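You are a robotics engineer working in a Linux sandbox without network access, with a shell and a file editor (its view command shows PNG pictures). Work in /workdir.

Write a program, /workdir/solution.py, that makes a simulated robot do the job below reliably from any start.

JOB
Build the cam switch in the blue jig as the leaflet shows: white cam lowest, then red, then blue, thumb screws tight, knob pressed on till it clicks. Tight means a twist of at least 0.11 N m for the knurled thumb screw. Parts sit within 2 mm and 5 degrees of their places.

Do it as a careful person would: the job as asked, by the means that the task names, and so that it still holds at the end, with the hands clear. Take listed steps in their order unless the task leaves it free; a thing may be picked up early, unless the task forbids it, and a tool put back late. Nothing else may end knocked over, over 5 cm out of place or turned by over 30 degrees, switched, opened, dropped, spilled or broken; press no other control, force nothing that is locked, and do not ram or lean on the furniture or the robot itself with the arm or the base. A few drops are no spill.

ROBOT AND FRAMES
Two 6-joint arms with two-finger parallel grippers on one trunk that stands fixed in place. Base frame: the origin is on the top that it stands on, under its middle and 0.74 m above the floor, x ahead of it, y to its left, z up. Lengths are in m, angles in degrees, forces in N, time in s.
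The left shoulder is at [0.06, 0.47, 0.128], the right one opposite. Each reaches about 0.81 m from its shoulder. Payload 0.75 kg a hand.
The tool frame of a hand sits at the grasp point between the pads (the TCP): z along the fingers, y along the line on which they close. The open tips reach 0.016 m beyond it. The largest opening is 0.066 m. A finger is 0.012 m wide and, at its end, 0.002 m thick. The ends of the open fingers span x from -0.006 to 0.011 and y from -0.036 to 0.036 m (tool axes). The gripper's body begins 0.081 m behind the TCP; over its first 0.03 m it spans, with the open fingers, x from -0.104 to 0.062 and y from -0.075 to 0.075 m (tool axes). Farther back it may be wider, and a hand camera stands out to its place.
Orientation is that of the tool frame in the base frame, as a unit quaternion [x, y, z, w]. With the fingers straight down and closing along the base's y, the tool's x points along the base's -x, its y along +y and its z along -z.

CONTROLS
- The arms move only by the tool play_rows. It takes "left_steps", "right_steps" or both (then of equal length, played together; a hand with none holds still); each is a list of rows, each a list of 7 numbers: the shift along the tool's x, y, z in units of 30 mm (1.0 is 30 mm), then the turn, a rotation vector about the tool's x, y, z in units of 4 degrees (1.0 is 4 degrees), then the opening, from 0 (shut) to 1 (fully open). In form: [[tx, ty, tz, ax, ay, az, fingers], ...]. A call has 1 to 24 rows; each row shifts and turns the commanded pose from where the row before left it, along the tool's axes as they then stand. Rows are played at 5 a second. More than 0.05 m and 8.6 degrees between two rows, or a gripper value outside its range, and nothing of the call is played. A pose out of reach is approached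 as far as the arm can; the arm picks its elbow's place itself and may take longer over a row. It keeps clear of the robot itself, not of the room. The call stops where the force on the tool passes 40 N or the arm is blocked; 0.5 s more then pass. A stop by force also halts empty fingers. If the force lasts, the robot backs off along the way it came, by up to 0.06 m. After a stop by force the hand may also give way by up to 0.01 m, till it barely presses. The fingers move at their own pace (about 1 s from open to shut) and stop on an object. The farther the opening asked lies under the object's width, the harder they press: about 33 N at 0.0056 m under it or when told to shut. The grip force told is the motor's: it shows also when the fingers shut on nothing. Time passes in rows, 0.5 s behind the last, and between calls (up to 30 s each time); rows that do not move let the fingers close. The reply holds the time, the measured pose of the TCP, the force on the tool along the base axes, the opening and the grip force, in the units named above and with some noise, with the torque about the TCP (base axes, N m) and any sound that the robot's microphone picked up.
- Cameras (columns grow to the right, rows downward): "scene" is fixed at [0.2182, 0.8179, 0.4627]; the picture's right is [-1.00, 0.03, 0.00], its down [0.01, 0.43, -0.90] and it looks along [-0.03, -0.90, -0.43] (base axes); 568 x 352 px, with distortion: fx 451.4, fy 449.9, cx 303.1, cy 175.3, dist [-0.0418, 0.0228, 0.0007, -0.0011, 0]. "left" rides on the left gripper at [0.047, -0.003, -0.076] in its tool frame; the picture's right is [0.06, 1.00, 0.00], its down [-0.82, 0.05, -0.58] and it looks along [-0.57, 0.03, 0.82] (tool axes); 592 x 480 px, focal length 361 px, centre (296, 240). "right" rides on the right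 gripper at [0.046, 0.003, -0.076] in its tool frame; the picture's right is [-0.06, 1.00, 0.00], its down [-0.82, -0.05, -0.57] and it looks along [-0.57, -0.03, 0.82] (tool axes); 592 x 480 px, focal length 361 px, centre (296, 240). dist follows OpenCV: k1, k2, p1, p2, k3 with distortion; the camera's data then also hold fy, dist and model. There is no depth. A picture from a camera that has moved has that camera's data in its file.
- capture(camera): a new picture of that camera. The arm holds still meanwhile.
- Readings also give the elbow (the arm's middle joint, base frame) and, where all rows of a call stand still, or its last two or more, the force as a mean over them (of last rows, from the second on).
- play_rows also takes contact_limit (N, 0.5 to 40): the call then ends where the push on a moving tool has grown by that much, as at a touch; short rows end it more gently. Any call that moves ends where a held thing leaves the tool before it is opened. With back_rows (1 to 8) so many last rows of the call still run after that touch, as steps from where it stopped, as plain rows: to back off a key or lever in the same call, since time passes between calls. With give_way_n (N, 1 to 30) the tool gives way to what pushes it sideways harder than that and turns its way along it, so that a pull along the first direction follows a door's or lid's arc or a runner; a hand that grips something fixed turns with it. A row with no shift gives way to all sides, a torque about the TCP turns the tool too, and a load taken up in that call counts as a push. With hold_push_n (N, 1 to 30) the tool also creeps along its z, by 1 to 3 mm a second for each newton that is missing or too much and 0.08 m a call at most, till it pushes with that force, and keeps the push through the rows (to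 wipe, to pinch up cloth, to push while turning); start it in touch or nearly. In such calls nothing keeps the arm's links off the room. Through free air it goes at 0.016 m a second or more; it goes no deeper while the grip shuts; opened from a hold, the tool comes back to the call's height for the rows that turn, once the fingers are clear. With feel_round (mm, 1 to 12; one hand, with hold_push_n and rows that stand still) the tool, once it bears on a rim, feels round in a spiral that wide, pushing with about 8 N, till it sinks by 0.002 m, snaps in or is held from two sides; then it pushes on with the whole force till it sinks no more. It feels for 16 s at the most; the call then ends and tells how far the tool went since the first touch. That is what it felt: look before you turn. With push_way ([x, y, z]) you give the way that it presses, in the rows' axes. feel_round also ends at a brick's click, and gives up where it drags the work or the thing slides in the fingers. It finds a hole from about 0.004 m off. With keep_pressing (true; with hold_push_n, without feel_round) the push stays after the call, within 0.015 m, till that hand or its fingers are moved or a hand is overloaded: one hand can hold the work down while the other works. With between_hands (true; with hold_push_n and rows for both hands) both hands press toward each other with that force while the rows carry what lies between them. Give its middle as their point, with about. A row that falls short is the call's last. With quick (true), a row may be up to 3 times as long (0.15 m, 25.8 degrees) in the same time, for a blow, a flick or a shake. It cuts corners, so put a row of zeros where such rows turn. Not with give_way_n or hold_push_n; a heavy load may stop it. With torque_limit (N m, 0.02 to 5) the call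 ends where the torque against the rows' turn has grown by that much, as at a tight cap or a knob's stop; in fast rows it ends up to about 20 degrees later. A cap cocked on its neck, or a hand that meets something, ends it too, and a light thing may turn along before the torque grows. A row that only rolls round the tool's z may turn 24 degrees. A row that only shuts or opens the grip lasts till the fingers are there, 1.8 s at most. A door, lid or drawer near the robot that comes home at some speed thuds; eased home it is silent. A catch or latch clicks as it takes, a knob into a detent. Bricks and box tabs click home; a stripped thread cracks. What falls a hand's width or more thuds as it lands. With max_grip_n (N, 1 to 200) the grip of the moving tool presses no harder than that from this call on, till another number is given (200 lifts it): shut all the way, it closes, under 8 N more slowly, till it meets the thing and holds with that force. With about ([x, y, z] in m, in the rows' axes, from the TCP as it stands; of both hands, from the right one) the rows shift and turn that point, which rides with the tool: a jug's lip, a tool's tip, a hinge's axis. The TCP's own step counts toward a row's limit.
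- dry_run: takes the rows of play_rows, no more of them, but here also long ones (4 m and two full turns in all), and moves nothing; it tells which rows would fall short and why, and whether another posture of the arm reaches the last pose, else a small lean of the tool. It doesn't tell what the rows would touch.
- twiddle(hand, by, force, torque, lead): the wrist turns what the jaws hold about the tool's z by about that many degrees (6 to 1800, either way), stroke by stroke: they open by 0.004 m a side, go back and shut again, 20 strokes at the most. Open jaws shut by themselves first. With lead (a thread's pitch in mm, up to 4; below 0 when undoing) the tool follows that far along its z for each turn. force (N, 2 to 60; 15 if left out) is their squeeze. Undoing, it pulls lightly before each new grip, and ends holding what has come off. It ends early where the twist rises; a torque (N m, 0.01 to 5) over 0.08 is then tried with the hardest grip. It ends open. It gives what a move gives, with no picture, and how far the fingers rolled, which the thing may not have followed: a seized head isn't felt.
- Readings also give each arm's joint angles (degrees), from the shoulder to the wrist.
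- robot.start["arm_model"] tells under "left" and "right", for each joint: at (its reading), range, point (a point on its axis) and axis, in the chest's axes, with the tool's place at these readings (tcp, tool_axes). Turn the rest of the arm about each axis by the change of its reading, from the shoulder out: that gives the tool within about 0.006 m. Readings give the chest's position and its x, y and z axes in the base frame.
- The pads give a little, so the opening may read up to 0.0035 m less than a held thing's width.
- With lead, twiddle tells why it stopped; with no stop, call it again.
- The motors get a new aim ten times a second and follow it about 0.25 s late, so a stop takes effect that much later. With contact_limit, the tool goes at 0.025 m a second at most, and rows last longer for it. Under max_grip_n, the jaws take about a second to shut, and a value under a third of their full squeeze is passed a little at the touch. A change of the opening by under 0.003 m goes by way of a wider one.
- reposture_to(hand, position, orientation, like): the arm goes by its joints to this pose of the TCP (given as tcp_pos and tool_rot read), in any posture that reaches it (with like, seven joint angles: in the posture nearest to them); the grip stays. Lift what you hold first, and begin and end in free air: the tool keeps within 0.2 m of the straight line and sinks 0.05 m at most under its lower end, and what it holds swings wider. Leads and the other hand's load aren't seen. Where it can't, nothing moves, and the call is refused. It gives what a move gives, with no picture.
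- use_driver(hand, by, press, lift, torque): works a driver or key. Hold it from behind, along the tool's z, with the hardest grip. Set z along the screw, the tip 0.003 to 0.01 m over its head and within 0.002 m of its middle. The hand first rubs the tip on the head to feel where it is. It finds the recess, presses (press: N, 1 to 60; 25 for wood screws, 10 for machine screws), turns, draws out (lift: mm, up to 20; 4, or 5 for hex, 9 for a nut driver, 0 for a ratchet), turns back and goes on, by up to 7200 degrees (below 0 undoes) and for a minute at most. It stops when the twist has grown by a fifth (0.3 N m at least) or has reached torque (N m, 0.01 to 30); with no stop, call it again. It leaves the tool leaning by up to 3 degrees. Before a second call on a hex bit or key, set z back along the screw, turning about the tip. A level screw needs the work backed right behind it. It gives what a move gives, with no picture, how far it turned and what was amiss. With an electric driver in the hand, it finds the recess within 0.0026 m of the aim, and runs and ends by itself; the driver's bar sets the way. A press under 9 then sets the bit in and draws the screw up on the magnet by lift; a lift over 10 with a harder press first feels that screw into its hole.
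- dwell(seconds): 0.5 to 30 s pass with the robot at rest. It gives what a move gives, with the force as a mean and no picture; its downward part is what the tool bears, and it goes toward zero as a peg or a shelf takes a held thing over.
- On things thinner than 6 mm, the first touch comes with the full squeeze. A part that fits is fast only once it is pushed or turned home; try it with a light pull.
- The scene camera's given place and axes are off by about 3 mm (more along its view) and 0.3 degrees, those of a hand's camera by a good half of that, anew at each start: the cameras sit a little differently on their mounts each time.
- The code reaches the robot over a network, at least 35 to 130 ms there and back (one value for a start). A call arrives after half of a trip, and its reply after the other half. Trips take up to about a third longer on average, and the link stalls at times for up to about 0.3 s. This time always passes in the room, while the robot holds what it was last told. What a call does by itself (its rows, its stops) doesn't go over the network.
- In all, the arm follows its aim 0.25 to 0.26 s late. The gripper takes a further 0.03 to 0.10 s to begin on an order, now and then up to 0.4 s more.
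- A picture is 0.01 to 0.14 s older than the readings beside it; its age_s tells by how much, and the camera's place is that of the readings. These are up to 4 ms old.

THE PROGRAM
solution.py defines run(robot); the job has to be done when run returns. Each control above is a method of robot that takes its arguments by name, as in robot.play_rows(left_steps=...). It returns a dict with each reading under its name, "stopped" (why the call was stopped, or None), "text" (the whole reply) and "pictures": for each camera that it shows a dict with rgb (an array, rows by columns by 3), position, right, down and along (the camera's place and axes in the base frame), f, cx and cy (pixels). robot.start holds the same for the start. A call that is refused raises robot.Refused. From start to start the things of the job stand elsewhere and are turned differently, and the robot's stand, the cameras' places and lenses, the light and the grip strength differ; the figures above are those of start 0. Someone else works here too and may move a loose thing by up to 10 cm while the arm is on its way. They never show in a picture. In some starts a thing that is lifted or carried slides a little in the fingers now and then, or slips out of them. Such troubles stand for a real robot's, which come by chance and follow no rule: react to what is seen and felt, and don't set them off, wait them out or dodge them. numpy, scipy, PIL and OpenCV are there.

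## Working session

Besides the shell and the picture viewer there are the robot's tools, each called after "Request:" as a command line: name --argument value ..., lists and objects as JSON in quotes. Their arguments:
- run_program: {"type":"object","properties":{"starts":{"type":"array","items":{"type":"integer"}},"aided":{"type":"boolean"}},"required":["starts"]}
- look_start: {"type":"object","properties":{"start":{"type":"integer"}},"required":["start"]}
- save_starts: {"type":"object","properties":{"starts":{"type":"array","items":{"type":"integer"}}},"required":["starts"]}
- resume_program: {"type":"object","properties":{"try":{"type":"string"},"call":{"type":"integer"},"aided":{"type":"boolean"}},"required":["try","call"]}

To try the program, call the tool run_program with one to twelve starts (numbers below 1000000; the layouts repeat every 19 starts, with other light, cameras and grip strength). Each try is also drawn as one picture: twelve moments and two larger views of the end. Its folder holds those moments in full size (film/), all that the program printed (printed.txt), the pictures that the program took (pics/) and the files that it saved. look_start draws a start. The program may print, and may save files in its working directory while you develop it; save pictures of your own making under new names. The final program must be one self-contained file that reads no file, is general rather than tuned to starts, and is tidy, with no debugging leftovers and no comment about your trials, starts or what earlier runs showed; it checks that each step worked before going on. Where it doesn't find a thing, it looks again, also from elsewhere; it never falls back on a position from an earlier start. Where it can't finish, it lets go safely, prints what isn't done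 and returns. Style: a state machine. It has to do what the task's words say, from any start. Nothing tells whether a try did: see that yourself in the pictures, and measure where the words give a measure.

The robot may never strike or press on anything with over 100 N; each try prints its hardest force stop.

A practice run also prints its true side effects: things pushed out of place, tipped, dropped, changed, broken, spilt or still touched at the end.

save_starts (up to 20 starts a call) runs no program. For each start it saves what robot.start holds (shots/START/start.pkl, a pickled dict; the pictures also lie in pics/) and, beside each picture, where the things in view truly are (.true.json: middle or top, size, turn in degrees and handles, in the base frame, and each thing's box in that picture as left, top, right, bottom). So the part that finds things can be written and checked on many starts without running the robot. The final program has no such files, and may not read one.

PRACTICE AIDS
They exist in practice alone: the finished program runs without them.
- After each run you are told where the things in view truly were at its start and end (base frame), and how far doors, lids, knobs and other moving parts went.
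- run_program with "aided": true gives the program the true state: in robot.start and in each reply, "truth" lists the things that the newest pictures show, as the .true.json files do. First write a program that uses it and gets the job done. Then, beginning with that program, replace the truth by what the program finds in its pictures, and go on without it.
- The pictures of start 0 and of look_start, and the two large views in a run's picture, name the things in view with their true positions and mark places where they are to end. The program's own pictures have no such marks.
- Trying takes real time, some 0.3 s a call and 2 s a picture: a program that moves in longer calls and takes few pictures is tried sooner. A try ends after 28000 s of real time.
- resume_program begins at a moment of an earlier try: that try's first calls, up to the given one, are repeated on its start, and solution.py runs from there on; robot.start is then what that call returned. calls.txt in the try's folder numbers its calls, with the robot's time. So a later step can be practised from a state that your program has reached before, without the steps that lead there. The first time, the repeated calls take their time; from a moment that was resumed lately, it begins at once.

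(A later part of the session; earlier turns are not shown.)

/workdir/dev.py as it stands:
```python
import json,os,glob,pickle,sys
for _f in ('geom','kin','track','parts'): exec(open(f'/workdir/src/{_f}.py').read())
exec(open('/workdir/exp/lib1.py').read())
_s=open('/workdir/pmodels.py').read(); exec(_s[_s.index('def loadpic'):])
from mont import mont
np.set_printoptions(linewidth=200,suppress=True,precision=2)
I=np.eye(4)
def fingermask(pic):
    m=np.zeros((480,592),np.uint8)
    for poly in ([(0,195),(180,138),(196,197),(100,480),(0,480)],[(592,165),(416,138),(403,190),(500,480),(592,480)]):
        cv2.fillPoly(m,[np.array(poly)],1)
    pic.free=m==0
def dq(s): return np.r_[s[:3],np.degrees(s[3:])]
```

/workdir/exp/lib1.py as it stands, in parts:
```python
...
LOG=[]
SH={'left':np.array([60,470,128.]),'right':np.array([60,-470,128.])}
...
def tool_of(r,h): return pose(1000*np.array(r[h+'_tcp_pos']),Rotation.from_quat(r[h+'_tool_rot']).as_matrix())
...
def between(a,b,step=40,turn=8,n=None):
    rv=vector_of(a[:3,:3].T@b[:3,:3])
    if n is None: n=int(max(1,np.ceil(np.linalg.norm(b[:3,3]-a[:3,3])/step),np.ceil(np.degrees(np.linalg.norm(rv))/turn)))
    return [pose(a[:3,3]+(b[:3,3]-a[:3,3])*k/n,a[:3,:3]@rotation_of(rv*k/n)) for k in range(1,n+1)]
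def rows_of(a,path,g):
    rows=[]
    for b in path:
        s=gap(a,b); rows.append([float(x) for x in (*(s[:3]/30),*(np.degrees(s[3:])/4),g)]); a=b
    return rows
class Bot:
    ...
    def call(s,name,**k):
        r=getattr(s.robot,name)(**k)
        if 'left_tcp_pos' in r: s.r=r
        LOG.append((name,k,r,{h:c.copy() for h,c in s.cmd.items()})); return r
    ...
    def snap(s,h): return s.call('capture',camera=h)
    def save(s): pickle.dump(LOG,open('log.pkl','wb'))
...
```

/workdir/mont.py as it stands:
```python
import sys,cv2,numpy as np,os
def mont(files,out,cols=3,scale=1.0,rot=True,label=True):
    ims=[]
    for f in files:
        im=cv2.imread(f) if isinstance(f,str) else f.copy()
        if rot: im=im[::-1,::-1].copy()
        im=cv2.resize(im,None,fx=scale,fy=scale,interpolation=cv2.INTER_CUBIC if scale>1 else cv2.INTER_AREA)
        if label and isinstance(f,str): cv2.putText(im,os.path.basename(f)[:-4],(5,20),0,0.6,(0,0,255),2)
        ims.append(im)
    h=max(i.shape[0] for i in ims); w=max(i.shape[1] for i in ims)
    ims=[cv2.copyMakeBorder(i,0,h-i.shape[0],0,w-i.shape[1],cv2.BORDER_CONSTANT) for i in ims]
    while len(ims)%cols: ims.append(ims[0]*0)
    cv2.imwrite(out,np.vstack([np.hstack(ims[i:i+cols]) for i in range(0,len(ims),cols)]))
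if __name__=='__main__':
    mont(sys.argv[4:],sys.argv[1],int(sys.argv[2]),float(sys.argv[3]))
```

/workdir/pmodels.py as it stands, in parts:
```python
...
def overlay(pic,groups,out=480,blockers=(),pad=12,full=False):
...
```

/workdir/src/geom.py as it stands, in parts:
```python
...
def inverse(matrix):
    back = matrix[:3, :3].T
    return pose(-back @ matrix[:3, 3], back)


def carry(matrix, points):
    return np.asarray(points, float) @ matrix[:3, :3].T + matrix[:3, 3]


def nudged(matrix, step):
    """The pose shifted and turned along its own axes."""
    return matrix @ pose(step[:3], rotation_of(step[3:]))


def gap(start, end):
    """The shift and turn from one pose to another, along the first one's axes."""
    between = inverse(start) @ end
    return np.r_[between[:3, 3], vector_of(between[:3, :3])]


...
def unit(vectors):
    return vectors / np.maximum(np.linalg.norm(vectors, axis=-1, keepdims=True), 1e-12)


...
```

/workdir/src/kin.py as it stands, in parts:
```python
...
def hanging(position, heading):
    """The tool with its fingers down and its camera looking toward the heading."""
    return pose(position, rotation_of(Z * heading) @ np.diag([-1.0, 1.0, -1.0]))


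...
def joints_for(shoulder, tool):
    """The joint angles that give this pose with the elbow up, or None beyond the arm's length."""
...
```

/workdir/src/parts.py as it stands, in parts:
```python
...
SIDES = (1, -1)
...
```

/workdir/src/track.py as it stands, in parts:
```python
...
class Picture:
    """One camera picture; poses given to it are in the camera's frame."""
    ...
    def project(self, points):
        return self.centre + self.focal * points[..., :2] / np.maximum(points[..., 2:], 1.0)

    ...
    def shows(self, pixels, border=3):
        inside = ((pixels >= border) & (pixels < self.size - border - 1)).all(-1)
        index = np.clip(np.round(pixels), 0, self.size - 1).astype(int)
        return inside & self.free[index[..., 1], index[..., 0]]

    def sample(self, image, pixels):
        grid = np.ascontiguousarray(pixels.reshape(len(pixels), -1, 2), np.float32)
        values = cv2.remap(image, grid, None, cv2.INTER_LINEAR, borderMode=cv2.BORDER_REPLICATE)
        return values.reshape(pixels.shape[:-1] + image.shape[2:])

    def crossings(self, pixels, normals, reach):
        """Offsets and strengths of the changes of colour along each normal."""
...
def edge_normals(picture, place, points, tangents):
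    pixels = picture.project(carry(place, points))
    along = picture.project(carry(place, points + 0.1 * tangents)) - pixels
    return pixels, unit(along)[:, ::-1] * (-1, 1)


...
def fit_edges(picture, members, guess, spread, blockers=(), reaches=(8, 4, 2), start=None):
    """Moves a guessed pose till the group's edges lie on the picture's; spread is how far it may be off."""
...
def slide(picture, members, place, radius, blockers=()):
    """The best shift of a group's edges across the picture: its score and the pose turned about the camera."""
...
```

View /workdir/v/a.png

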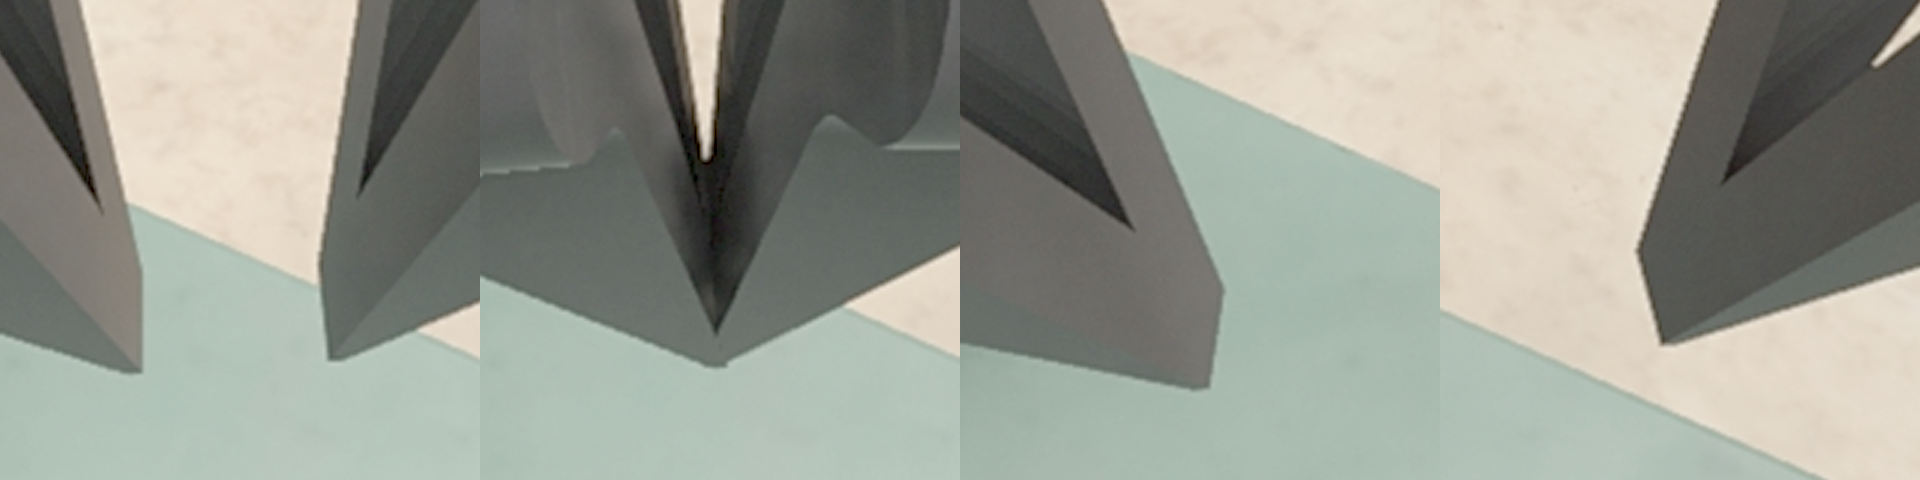

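```bash
cd /workdir && cat > _a.py <<'EOF'
from dev import *
class Wire:
    def __init__(s,lines,spacing=1.0):
        P=[];T=[]
        for line in lines:
            for a,b in zip(line[:-1],line[1:]):
                n=int(np.linalg.norm(b-a)/spacing); P+= [a+(b-a)*(k+.5)/n for k in range(n)]; T+=[unit(b-a)]*n
        s.points=np.array(P); s.tangents=np.array(T); s.weights=np.ones(len(P))
    def facing(s,eye): return np.arange(len(s.points))
    def hides(s,p,e): return np.zeros(len(p),bool)
V=np.array([[-23.23,5.58,-41.97],[-3.54,0.36,18.81],[7.07,0.25,19.12],[19.56,19.86,-34.57]])
V[3]=V[2]+(V[3]-V[2])*0.6
ims=[];R={'left':[],'right':[]}
for s in range(19):
    st=pickle.load(open(f'shots/{s}/start.pkl','rb'))
    o=[]
    for h in ('left','right'):
        pic=Picture(st['pictures'][h]); M=inverse(tool_of(st,h))@pic.told; w=st[h+'_gripper_width']*1000
        W=Wire([(V+(0,w/2,0))*(1,k,1) for k in (1,-1)])
        sc,pl=slide(pic,[(W,I)],inverse(M),20)
        f=fit_edges(pic,[(W,I)],inverse(M),np.array([2,2,2,.02,.02,.02]),start=pl,reaches=(12,8,4,2))
        d=dq(gap(M,inverse(f.place))); R[h].append(d)
        o.append(f'{h} {f.score:.2f} {d}')
        if s<4: ims.append(overlay(pic,[([(W,I)],f.place)]))
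    print(s,*o)
for h in R: print(np.median(R[h],0),np.std(R[h],0))
mont(ims,'v/a.png',4,rot=False)
EOF
python3 _a.py
```

```text
0 left 0.98 [-1.77 -1.8   0.78 -0.55  0.11 -0.26] right 0.98 [-0.3  -0.93  0.05 -0.68 -0.2   0.13]
1 left 0.98 [-0.84 -2.24  1.06 -0.61  0.31 -0.33] right 0.98 [-0.2  -2.94  2.34 -0.4  -0.24 -0.09]
2 left 0.98 [-0.46 -0.58  6.58 -0.71  0.14 -0.12] right 0.98 [ 0.18 -2.88  4.2  -0.33 -0.02  0.2 ]
3 left 0.95 [-1.41 -0.73  1.53 -0.68  0.26 -0.06] right 0.98 [ 0.65  0.9  -2.71 -0.64 -0.24  0.17]
4 left 0.98 [-0.61 -0.72  2.24 -0.52  0.26 -0.16] right 0.97 [ 1.43 -0.54  5.43 -0.43 -0.14  0.23]
5 left 0.93 [ 1.11 -0.64  0.7  -0.53  0.33 -0.01] right 0.98 [ 2.74 -0.65  2.17 -0.6  -0.33  0.13]
6 left 0.98 [-2.23 -2.68  1.09 -0.45  0.33 -0.3 ] right 0.98 [-0.14 -1.63  5.27 -0.51 -0.11 -0.05]
7 left 0.98 [-0.2  -1.54  0.65 -0.66  0.1  -0.16] right 0.98 [ 0.93 -1.06  3.39 -0.84 -0.15  0.19]
8 left 0.99 [-0.9  -2.92 -1.09 -0.58  0.43 -0.11] right 0.98 [-0.09 -2.05  1.68 -0.43 -0.1   0.26]
9 left 0.98 [ 1.12 -1.38 -0.59 -0.41  0.05 -0.11] right 0.98 [ 1.22 -0.14  1.32 -0.38 -0.04  0.36]
10 left 0.93 [-1.29 -1.34  1.62 -0.56  0.22 -0.16] right 0.97 [-0.08 -0.88 -2.54 -0.35 -0.3   0.1 ]
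11 left 0.97 [-0.27 -2.15  0.03 -0.45  0.16 -0.03] right 0.98 [-0.39 -1.55  2.43 -0.53 -0.22  0.29]
12 left 0.82 [ 0.42  0.11  5.98 -0.64  0.11 -0.21] right 0.98 [ 0.46  0.44  1.31 -0.73 -0.04  0.16]
13 left 0.96 [-0.66 -0.64  4.8  -0.66  0.26 -0.13] right 0.98 [ 1.5  -0.    0.39 -0.61 -0.09  0.21]
14 left 0.98 [-1.41 -2.1   4.1  -0.75  0.13  0.03] right 0.97 [ 1.19  0.81  4.16 -0.71 -0.26  0.35]
15 left 0.98 [-0.15 -0.35  0.58 -0.61  0.04 -0.2 ] right 0.96 [ 1.6  -0.01  2.34 -0.61 -0.26  0.16]
16 left 0.98 [-2.12 -1.33  2.96 -0.55  0.51 -0.41] right 0.97 [ 1.02 -1.83  4.16 -0.75 -0.07  0.11]
17 left 0.98 [-1.55 -0.94  2.26 -0.7   0.   -0.03] right 0.98 [ 1.9  -1.04  3.82 -0.72 -0.12  0.11]
18 left 0.95 [-1.61 -1.98  2.46 -0.46  0.22 -0.02] right 0.98 [-1.   -2.17  1.12 -0.32 -0.33 -0.05]
[-0.84 -1.34  1.53 -0.58  0.22 -0.13] [0.95 0.81 2.05 0.1  0.13 0.11]
[ 0.65 -0.93  2.34 -0.6  -0.15  0.16] [0.93 1.1  2.21 0.16 0.1  0.12]
```

View /workdir/v/a.png

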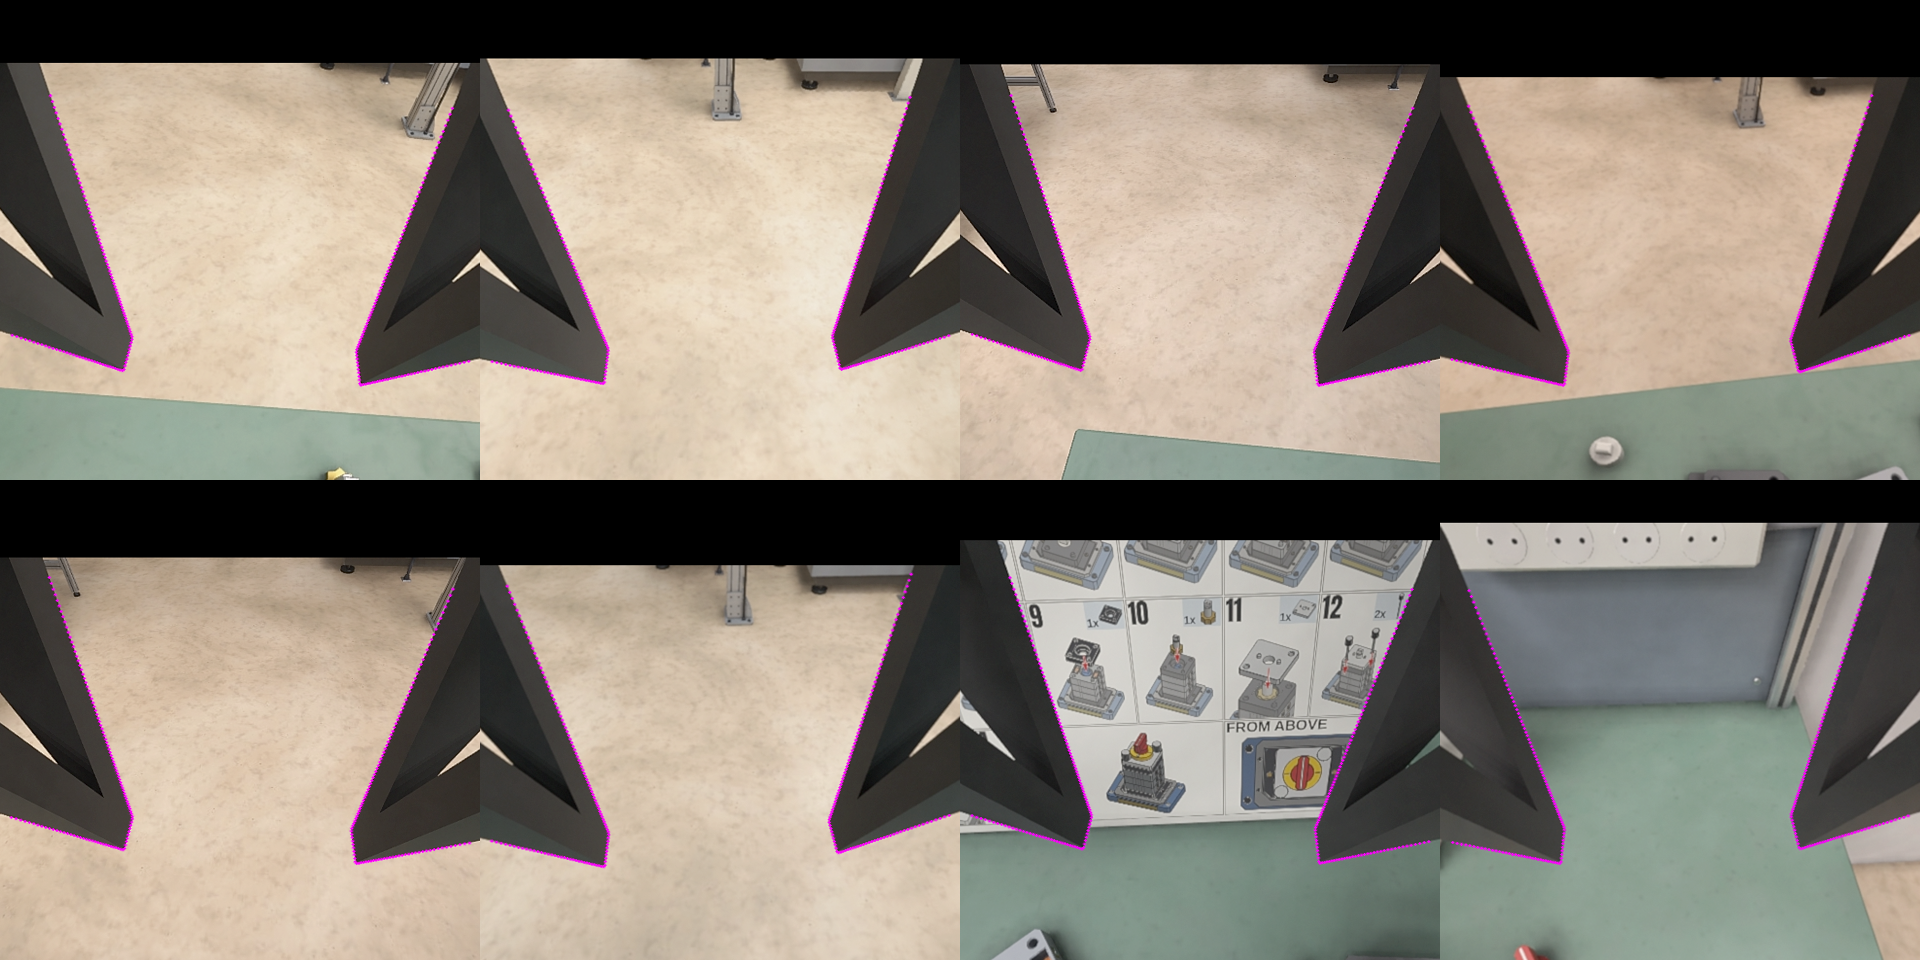

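```bash
cd /workdir && cat > _a.py <<'EOF'
from dev import *
from scipy.optimize import least_squares
class Wire:
    def __init__(s,lines,spacing=1.0):
        P=[];T=[];s.seg=[]
        for i,line in enumerate(lines):
            for j,(a,b) in enumerate(zip(line[:-1],line[1:])):
                n=int(np.linalg.norm(b-a)/spacing); P+= [a+(b-a)*(k+.5)/n for k in range(n)]; T+=[unit(b-a)]*n; s.seg+=[(i,j)]*n
        s.points=np.array(P); s.tangents=np.array(T); s.weights=np.ones(len(P)); s.seg=np.array(s.seg)
    def facing(s,eye): return np.arange(len(s.points))
    def hides(s,p,e): return np.zeros(len(p),bool)
V0=np.array([[-23.23,5.58,-41.97],[-3.54,0.36,18.81],[7.07,0.25,19.12],[19.56,19.86,-34.57]])
V0[3]=V0[2]+(V0[3]-V0[2])*0.6
D=[];Ms=[]
def add(pic,M,w,cam):
    W=Wire([(V0+(0,w/2,0))*(1,k,1) for k in (1,-1)])
    sc,pl=slide(pic,[(W,I)],inverse(M),20)
    f=fit_edges(pic,[(W,I)],inverse(M),np.array([2,2,2,.02,.02,.02]),start=pl,reaches=(12,8,4,2))
    px,n=edge_normals(pic,f.place,W.points,W.tangents); o,st=pic.crossings(px,n,2)
    ok=(st[:,0]>6)&pic.shows(px); q=(px+n*o[:,:1])[ok]; seg=W.seg[ok]
    D.append((pic,w,cam,q,seg))
for s in range(19):
    st=pickle.load(open(f'shots/{s}/start.pkl','rb'))
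    for h in ('left','right'):
        pic=Picture(st['pictures'][h]); Ms.append(inverse(tool_of(st,h))@pic.told); add(pic,Ms[-1],st[h+'_gripper_width']*1000,len(Ms)-1)
L=pickle.load(open('runs/006_start0/log.pkl','rb')); n=0
for i,l in enumerate(L):
    if l[0]=='capture' and n<4: n+=1; add(Picture(l[2]['pictures']['right']),Ms[1],L[i-1][2]['right_gripper_width']*1000,1)
SP=np.array([1,1,2,.0026,.0026,.0026])
def res(p,split=False):
    V=V0+p[:12].reshape(4,3); r=[]
    for pic,w,cam,q,seg in D:
        C=inverse(nudged(Ms[cam],p[12+6*cam:18+6*cam]*SP))
        P=np.array([pic.project(carry(C,(V+(0,w/2,0))*(1,k,1))) for k in (1,-1)])
        a=P[seg[:,0],seg[:,1]]; d=unit(P[seg[:,0],seg[:,1]+1]-a); e=q-a
        x=d[:,0]*e[:,1]-d[:,1]*e[:,0]; r.append(x/np.sqrt(1+(x/0.5)**2)**.5)
    if split: return r
    return np.concatenate(r+[p[12:]*1.0,p[:12]*0.05])
s=least_squares(res,np.zeros(12+6*38),max_nfev=8)
print(V0+s.x[:12].reshape(4,3)); print(np.array([x.std() for x in res(s.x,True)]))
o=s.x[12:].reshape(-1,6)*SP; o[:,3:]*=57.3
print(o[0::2].mean(0),o[0::2].std(0)); print(o[1::2].mean(0),o[1::2].std(0))
EOF
time python3 _a.py
```

```text
[[-22.91   5.85 -42.07]
 [ -1.74  -0.01  16.38]
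 [  7.97   0.55  17.89]
 [ 13.54  15.1  -11.79]]
[0.11 0.14 0.13 0.14 0.73 0.13 0.18 0.12 0.12 0.16 0.23 0.29 0.32 0.18 0.11 0.13 0.41 0.11 0.23 0.12 0.22 0.14 0.19 0.13 0.83 0.11 0.2  0.13 0.22 0.59 0.1  0.14 0.16 0.12 0.11 0.32 0.23 0.23 0.12
 0.23 0.23 0.28]
[-0.58 -0.23 -0.12 -0.01  0.14 -0.05] [0.84 0.86 1.82 0.06 0.08 0.1 ]
[ 0.46  0.18 -0.02 -0.   -0.11  0.08] [0.87 1.18 2.14 0.1  0.06 0.12]
real	0m27.907s
user	0m26.049s
sys	0m4.446s
```

```bash
cd /workdir && cat > _a.py <<'EOF'
from dev import *
im=np.full((900,2*700,3),255,np.uint8)
def P(x,y,k): return (int(k*700+250+x),int(450-y))
for s in range(19):
    th={}
    for f in glob.glob(f'shots/{s}/pics/*.true.json'):
        for t in json.load(open(f))['things']: th[(t['name'],tuple(t['centre']))]=t
    k=int(s in (3,5,10,11,12,13,18))
    for t in th.values():
        x,y=np.array(t['centre'][:2])*1000; n=t['name']
        big=t['size'][0]>.05
        col=(0,0,0) if big else (0,0,255) if 'bridge' in n else (255,0,0) if 'cam' in n else (0,160,0)
        cv2.circle(im,P(x,y,k),6 if big else 3,col,-1)
        if not any(w in n for w in ('bridge',' cam','deck','foot','housing','plate','star')): print(s,n,t['centre'],t['size'],t['yaw']); cv2.putText(im,n[:6],P(x,y,k),0,.35,(200,0,200))
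for k in (0,1):
    for x in range(-200,500,100): cv2.line(im,P(x,-450,k),P(x,450,k),(200,200,200))
    for y in range(-400,500,100): cv2.line(im,P(-200,y,k),P(400,y,k),(200,200,200))
    cv2.circle(im,P(0,0,k),45,(0,0,0))
cv2.imwrite('v/a.png',im)
EOF
python3 _a.py | awk '{print}' | head -60
```

```text
3 dial ring [0.207, -0.31, 0.005] [0.041, 0.041, 0.009] -79.0
3 knurled thumb screw [0.251, -0.121, 0.054] [0.016, 0.016, 0.102] -90.0
3 knurled thumb screw [0.251, -0.169, 0.054] [0.016, 0.016, 0.102] -90.0
3 bar knob [0.308, -0.278, 0.014] [0.025, 0.04, 0.027] -57.0
9 dial ring [0.155, 0.304, 0.005] [0.041, 0.041, 0.009] 128.0
```

View /workdir/v/a.png

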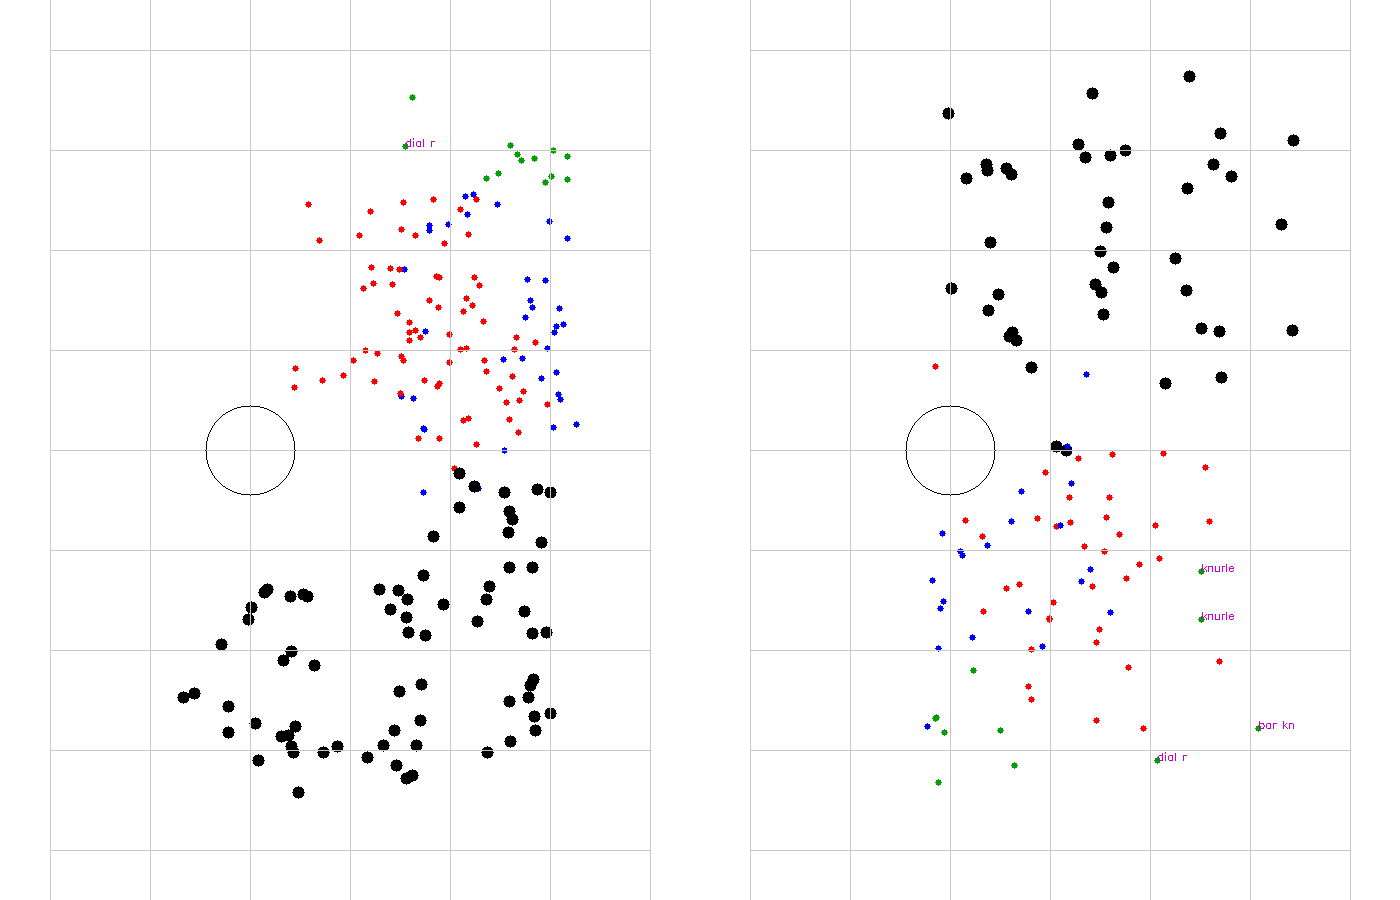

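```bash
cd /workdir && cat >> src/parts.py <<'EOF'


class Fingers:
    """The outline of both fingers in the tool's frame, as the hand's camera sees it."""
    OUTLINE = np.array([(-22.9, 5.85, -42.1), (-1.74, 0, 16.4), (7.97, 0.55, 17.9), (13.54, 15.1, -11.8)])

    def __init__(self, opening):
        self.lines = np.array([(self.OUTLINE + (0, opening / 2, 0)) * (1, s, 1) for s in SIDES])
        pieces = [(a, b, int(np.linalg.norm(b - a))) for line in self.lines for a, b in zip(line, line[1:])]
        self.points = np.vstack([np.linspace(a, b, 2 * n + 1)[1::2] for a, b, n in pieces])
        self.tangents = np.vstack([np.tile(unit(b - a), (n, 1)) for a, b, n in pieces])
        self.weights = np.ones(len(self.points))

    def facing(self, eye):
        return np.arange(len(self.points))

    def mask(self, picture, place):
        """Marks the pixels that the fingers cover."""
        covered = np.zeros(picture.free.shape, np.uint8)
        for (root, heel, tip, back), side in zip(self.lines, SIDES):
            root, knee = root + (root - heel) * 0.15, back + (back - tip) * 0.68
            corners = [root, heel, tip, knee, knee + (0, 90 * side, 0), root + (0, 130 * side, 0)]
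            cv2.fillPoly(covered, [np.round(picture.project(carry(place, corners))).astype(np.int32)], 1)
        picture.free = cv2.dilate(covered, np.ones((7, 7), np.uint8)) == 0
EOF
cat > _a.py <<'EOF'
from dev import *
L=pickle.load(open('runs/006_start0/log.pkl','rb')); n=0; ims=[]
for i,l in enumerate(L):
    if l[0]=='capture' and n<5:
        n+=1; r=L[i-1][2]; pic=Picture(l[2]['pictures']['right']); M=inverse(tool_of(r,'right'))@pic.told; F=Fingers(r['right_gripper_width']*1000)
        f=fit_edges(pic,[(F,I)],inverse(M),np.array([2,2,2,.003,.003,.003]),reaches=(12,8,4,2)); print(f.score,dq(gap(M,inverse(f.place))))
        F.mask(pic,f.place); im=pic.rgb[...,::-1].copy(); im[~pic.free,2]=150; ims.append(im)
        if n==1: P0=pic
gx,gy=np.meshgrid(np.arange(-120,400,4.),np.arange(420,-420,-4.)); G=np.stack([gx,gy,0*gx+8],-1)
def survey(side,a,r,z,tilt,turn):
    a=np.radians(a)*-side; T=hanging((60+r*np.cos(a),470*side+r*np.sin(a),z),a-side*np.radians(turn))
    return nudged(T,[0,0,0,0,np.radians(tilt),0])
def cover(T):
    C=inverse(T@M); p=carry(C,G); px=P0.project(p); ok=(p[...,2]>0)
    for d in ((0,0),(14,0),(-14,0),(0,14),(0,-14)): ok&=P0.shows(px+d)
    return ok*np.clip(330/np.linalg.norm(p,axis=-1),0,1)**2
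tot=0
for side in (-1,1):
    for v in ((25,290,190,12,25),(55,200,190,12,10),(100,170,190,12,0),(55,370,190,12,0),(85,300,190,12,0)):
        T=survey(side,*v); tot=tot+cover(T)
        print(side,T[:3,3].round(),T[:3,2],np.degrees(joints_for(SH['left' if side>0 else 'right'],T)).round())
im=cv2.applyColorMap(np.clip(tot*80,0,255).astype(np.uint8),cv2.COLORMAP_JET); im=cv2.resize(im,None,fx=2.28,fy=2.28)
cv2.rectangle(im,(int(50*.57),int(45*.57)),(int(465*.57),int(795*.57)),(255,255,255)); ims.append(im[::-1,::-1])
mont(ims,'v/a.png',3)
EOF
python3 _a.py
```

```text
0.9850905258444468 [-0.27  0.57 -2.24  0.03 -0.19  0.14]
0.9836820811242711 [-0.32  0.67 -2.6   0.01 -0.13  0.16]
0.9587907277738904 [-0.34  0.68 -2.1  -0.   -0.14  0.11]
0.9258172022674932 [-0.44  0.61 -2.16 -0.04 -0.12  0.13]
0.6687381848214837 [-0.36  0.88 -5.8  -0.06 -0.09 -0.19]
-1 [ 323. -347.  190.] [-0.13 -0.16 -0.98] [ 28.  -5. 104.  -4.  92. -22.]
-1 [ 175. -306.  190.] [-0.09 -0.19 -0.98] [ 57. -22. 120.  -2.  94.  -8.]
-1 [  30. -303.  190.] [ 0.04 -0.2  -0.98] [100. -28. 125.   0.  95.   0.]
-1 [ 272. -167.  190.] [-0.12 -0.17 -0.98] [55. 10. 85. -0. 97. -0.]
-1 [  86. -171.  190.] [-0.02 -0.21 -0.98] [ 85.  -3. 101.   0.  93.   0.]
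1 [323. 347. 190.] [-0.13  0.16 -0.98] [-28.  -5. 104.   4.  92.  22.]
1 [175. 306. 190.] [-0.09  0.19 -0.98] [-57. -22. 120.   2.  94.   8.]
1 [ 30. 303. 190.] [ 0.04  0.2  -0.98] [-100.  -28.  125.   -0.   95.   -0.]
1 [272. 167. 190.] [-0.12  0.17 -0.98] [-55.  10.  85.   0.  97.   0.]
1 [ 86. 171. 190.] [-0.02  0.21 -0.98] [-85.  -3. 101.  -0.  93.  -0.]
```

View /workdir/v/a.png

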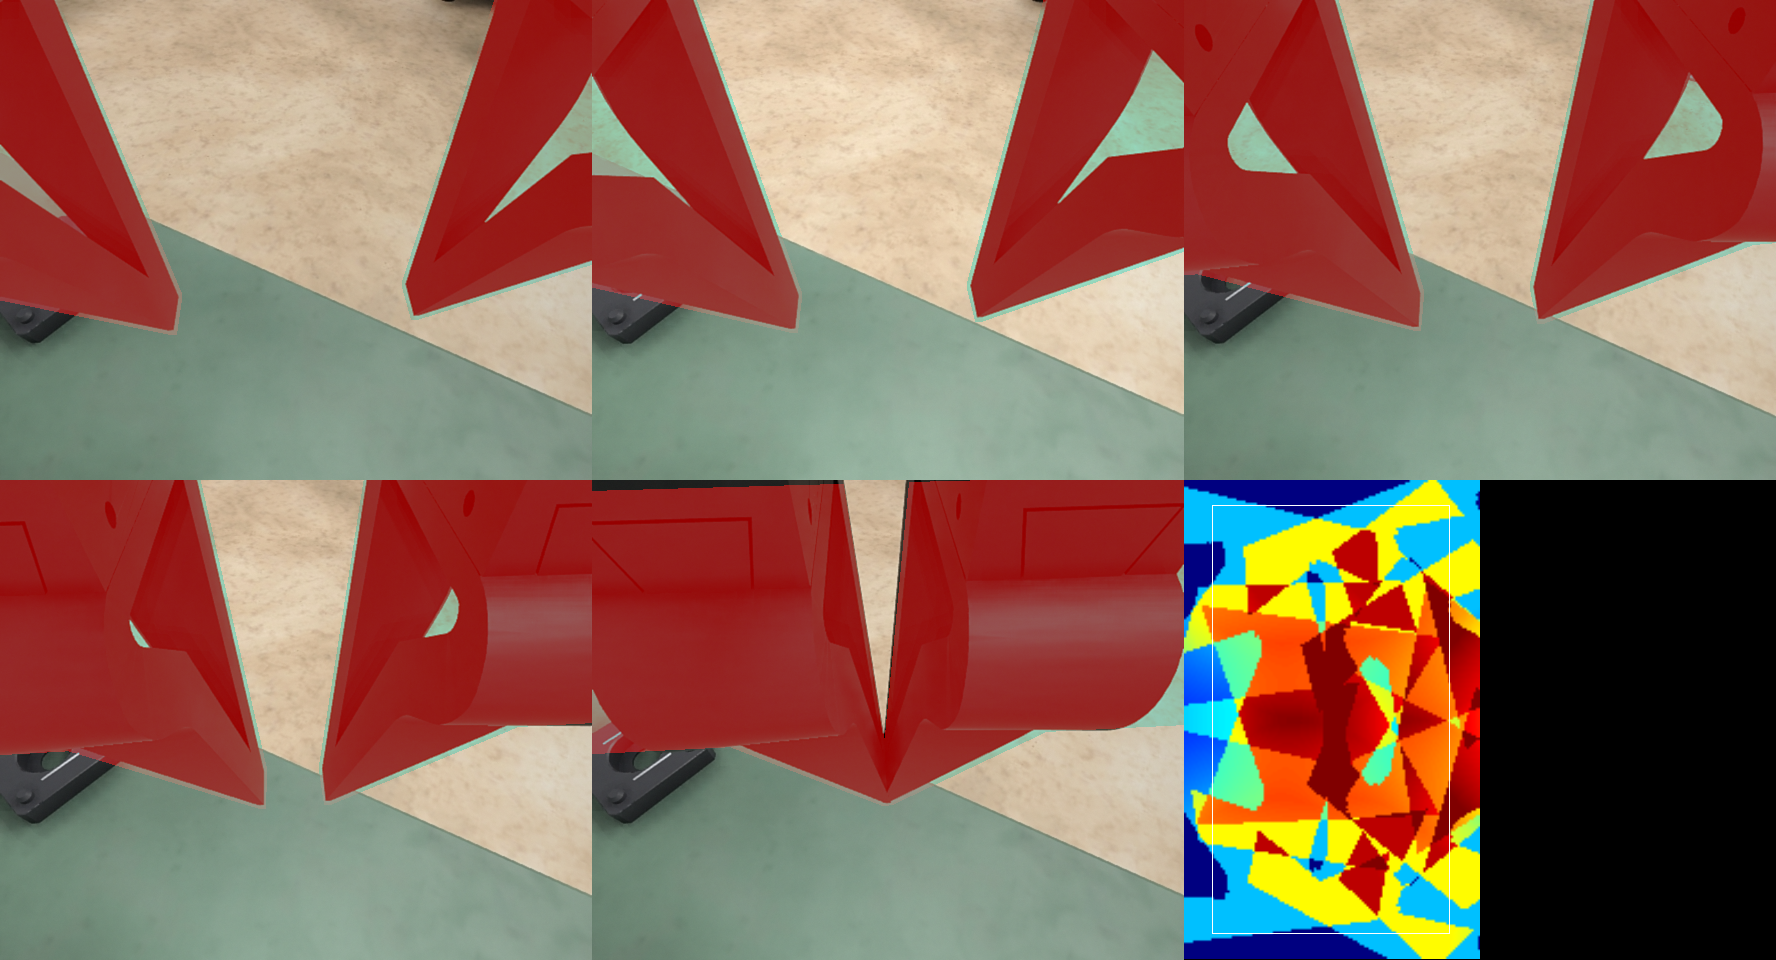

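```bash
cd /workdir && cat > exp/e7.py <<'EOF'
def run(robot):
    b=Bot(robot); LOG.append(('start',{},robot.start,{h:c.copy() for h,c in b.cmd.items()}))
    S={'left':1,'right':-1}
    def survey(side,a,r,z,tilt,turn):
        a=np.radians(a)*-side; T=hanging((60+r*np.cos(a),470*side+r*np.sin(a),z),a-side*np.radians(turn))
        return nudged(T,[0,0,0,0,np.radians(tilt),0])
    def both(goal):
        n=max(len(between(b.cmd[h],goal[h],45)) for h in goal); k={}
        for h in goal:
            path=between(b.cmd[h],goal[h],n=n)+[goal[h]]; k[h+'_steps']=rows_of(b.cmd[h],path,1.0); b.cmd[h]=goal[h]
        r=b.call('play_rows',**k)
        if r['stopped'] or any('reach' in x for x in r):
            print('STOP',r['stopped'],[r[x] for x in r if 'reach' in x])
            for h in goal: b.cmd[h]=tool_of(r,h)
    gx,gy=np.meshgrid(np.arange(40,280,2.),np.arange(-120,120,2.)); G=np.stack([gx,gy,0*gx+18],-1); votes=0*gx
    V=((25,290,190,12,25),(55,370,190,12,0),(85,290,190,12,0),(100,170,190,12,0),(55,200,190,12,10))
    for v in V:
        both({h:survey(S[h],*v) for h in S})
        for h in S:
            pic=Picture(b.snap(h)['pictures'][h]); px=pic.project(carry(inverse(pic.told),G)); c=pic.sample(pic.tone,px)
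            votes+=pic.shows(px)&(c[...,2]>c[...,0]*1.35+8)&(c[...,2]>c[...,1]*1.08)
    votes=cv2.GaussianBlur(votes,(0,0),18); i=np.unravel_index(votes.argmax(),votes.shape); c=G[i]*(1,1,0); print('jig',c)
    for h in S:
        a=np.arctan2(c[1]-SH[h][1],c[0]-SH[h][0]); home=b.cmd[h].copy()
        both({h:hanging(c+(0,0,160),a)})
        b.snap(h)
        for d,turn,t in (((0,0,100),0,0),((0,0,50),0,0),((0,0,110),0.5,0.2),((0,0,110),-0.5,-0.15),((0,0,140),0,0)):
            both({h:nudged(hanging(c+d,a+turn),[0,0,0,t,0,0])}); b.snap(h)
        both({h:home})
    b.save()
EOF
cat src/geom.py src/kin.py src/track.py exp/lib1.py exp/e7.py > solution.py
```

```text
(no output)
```

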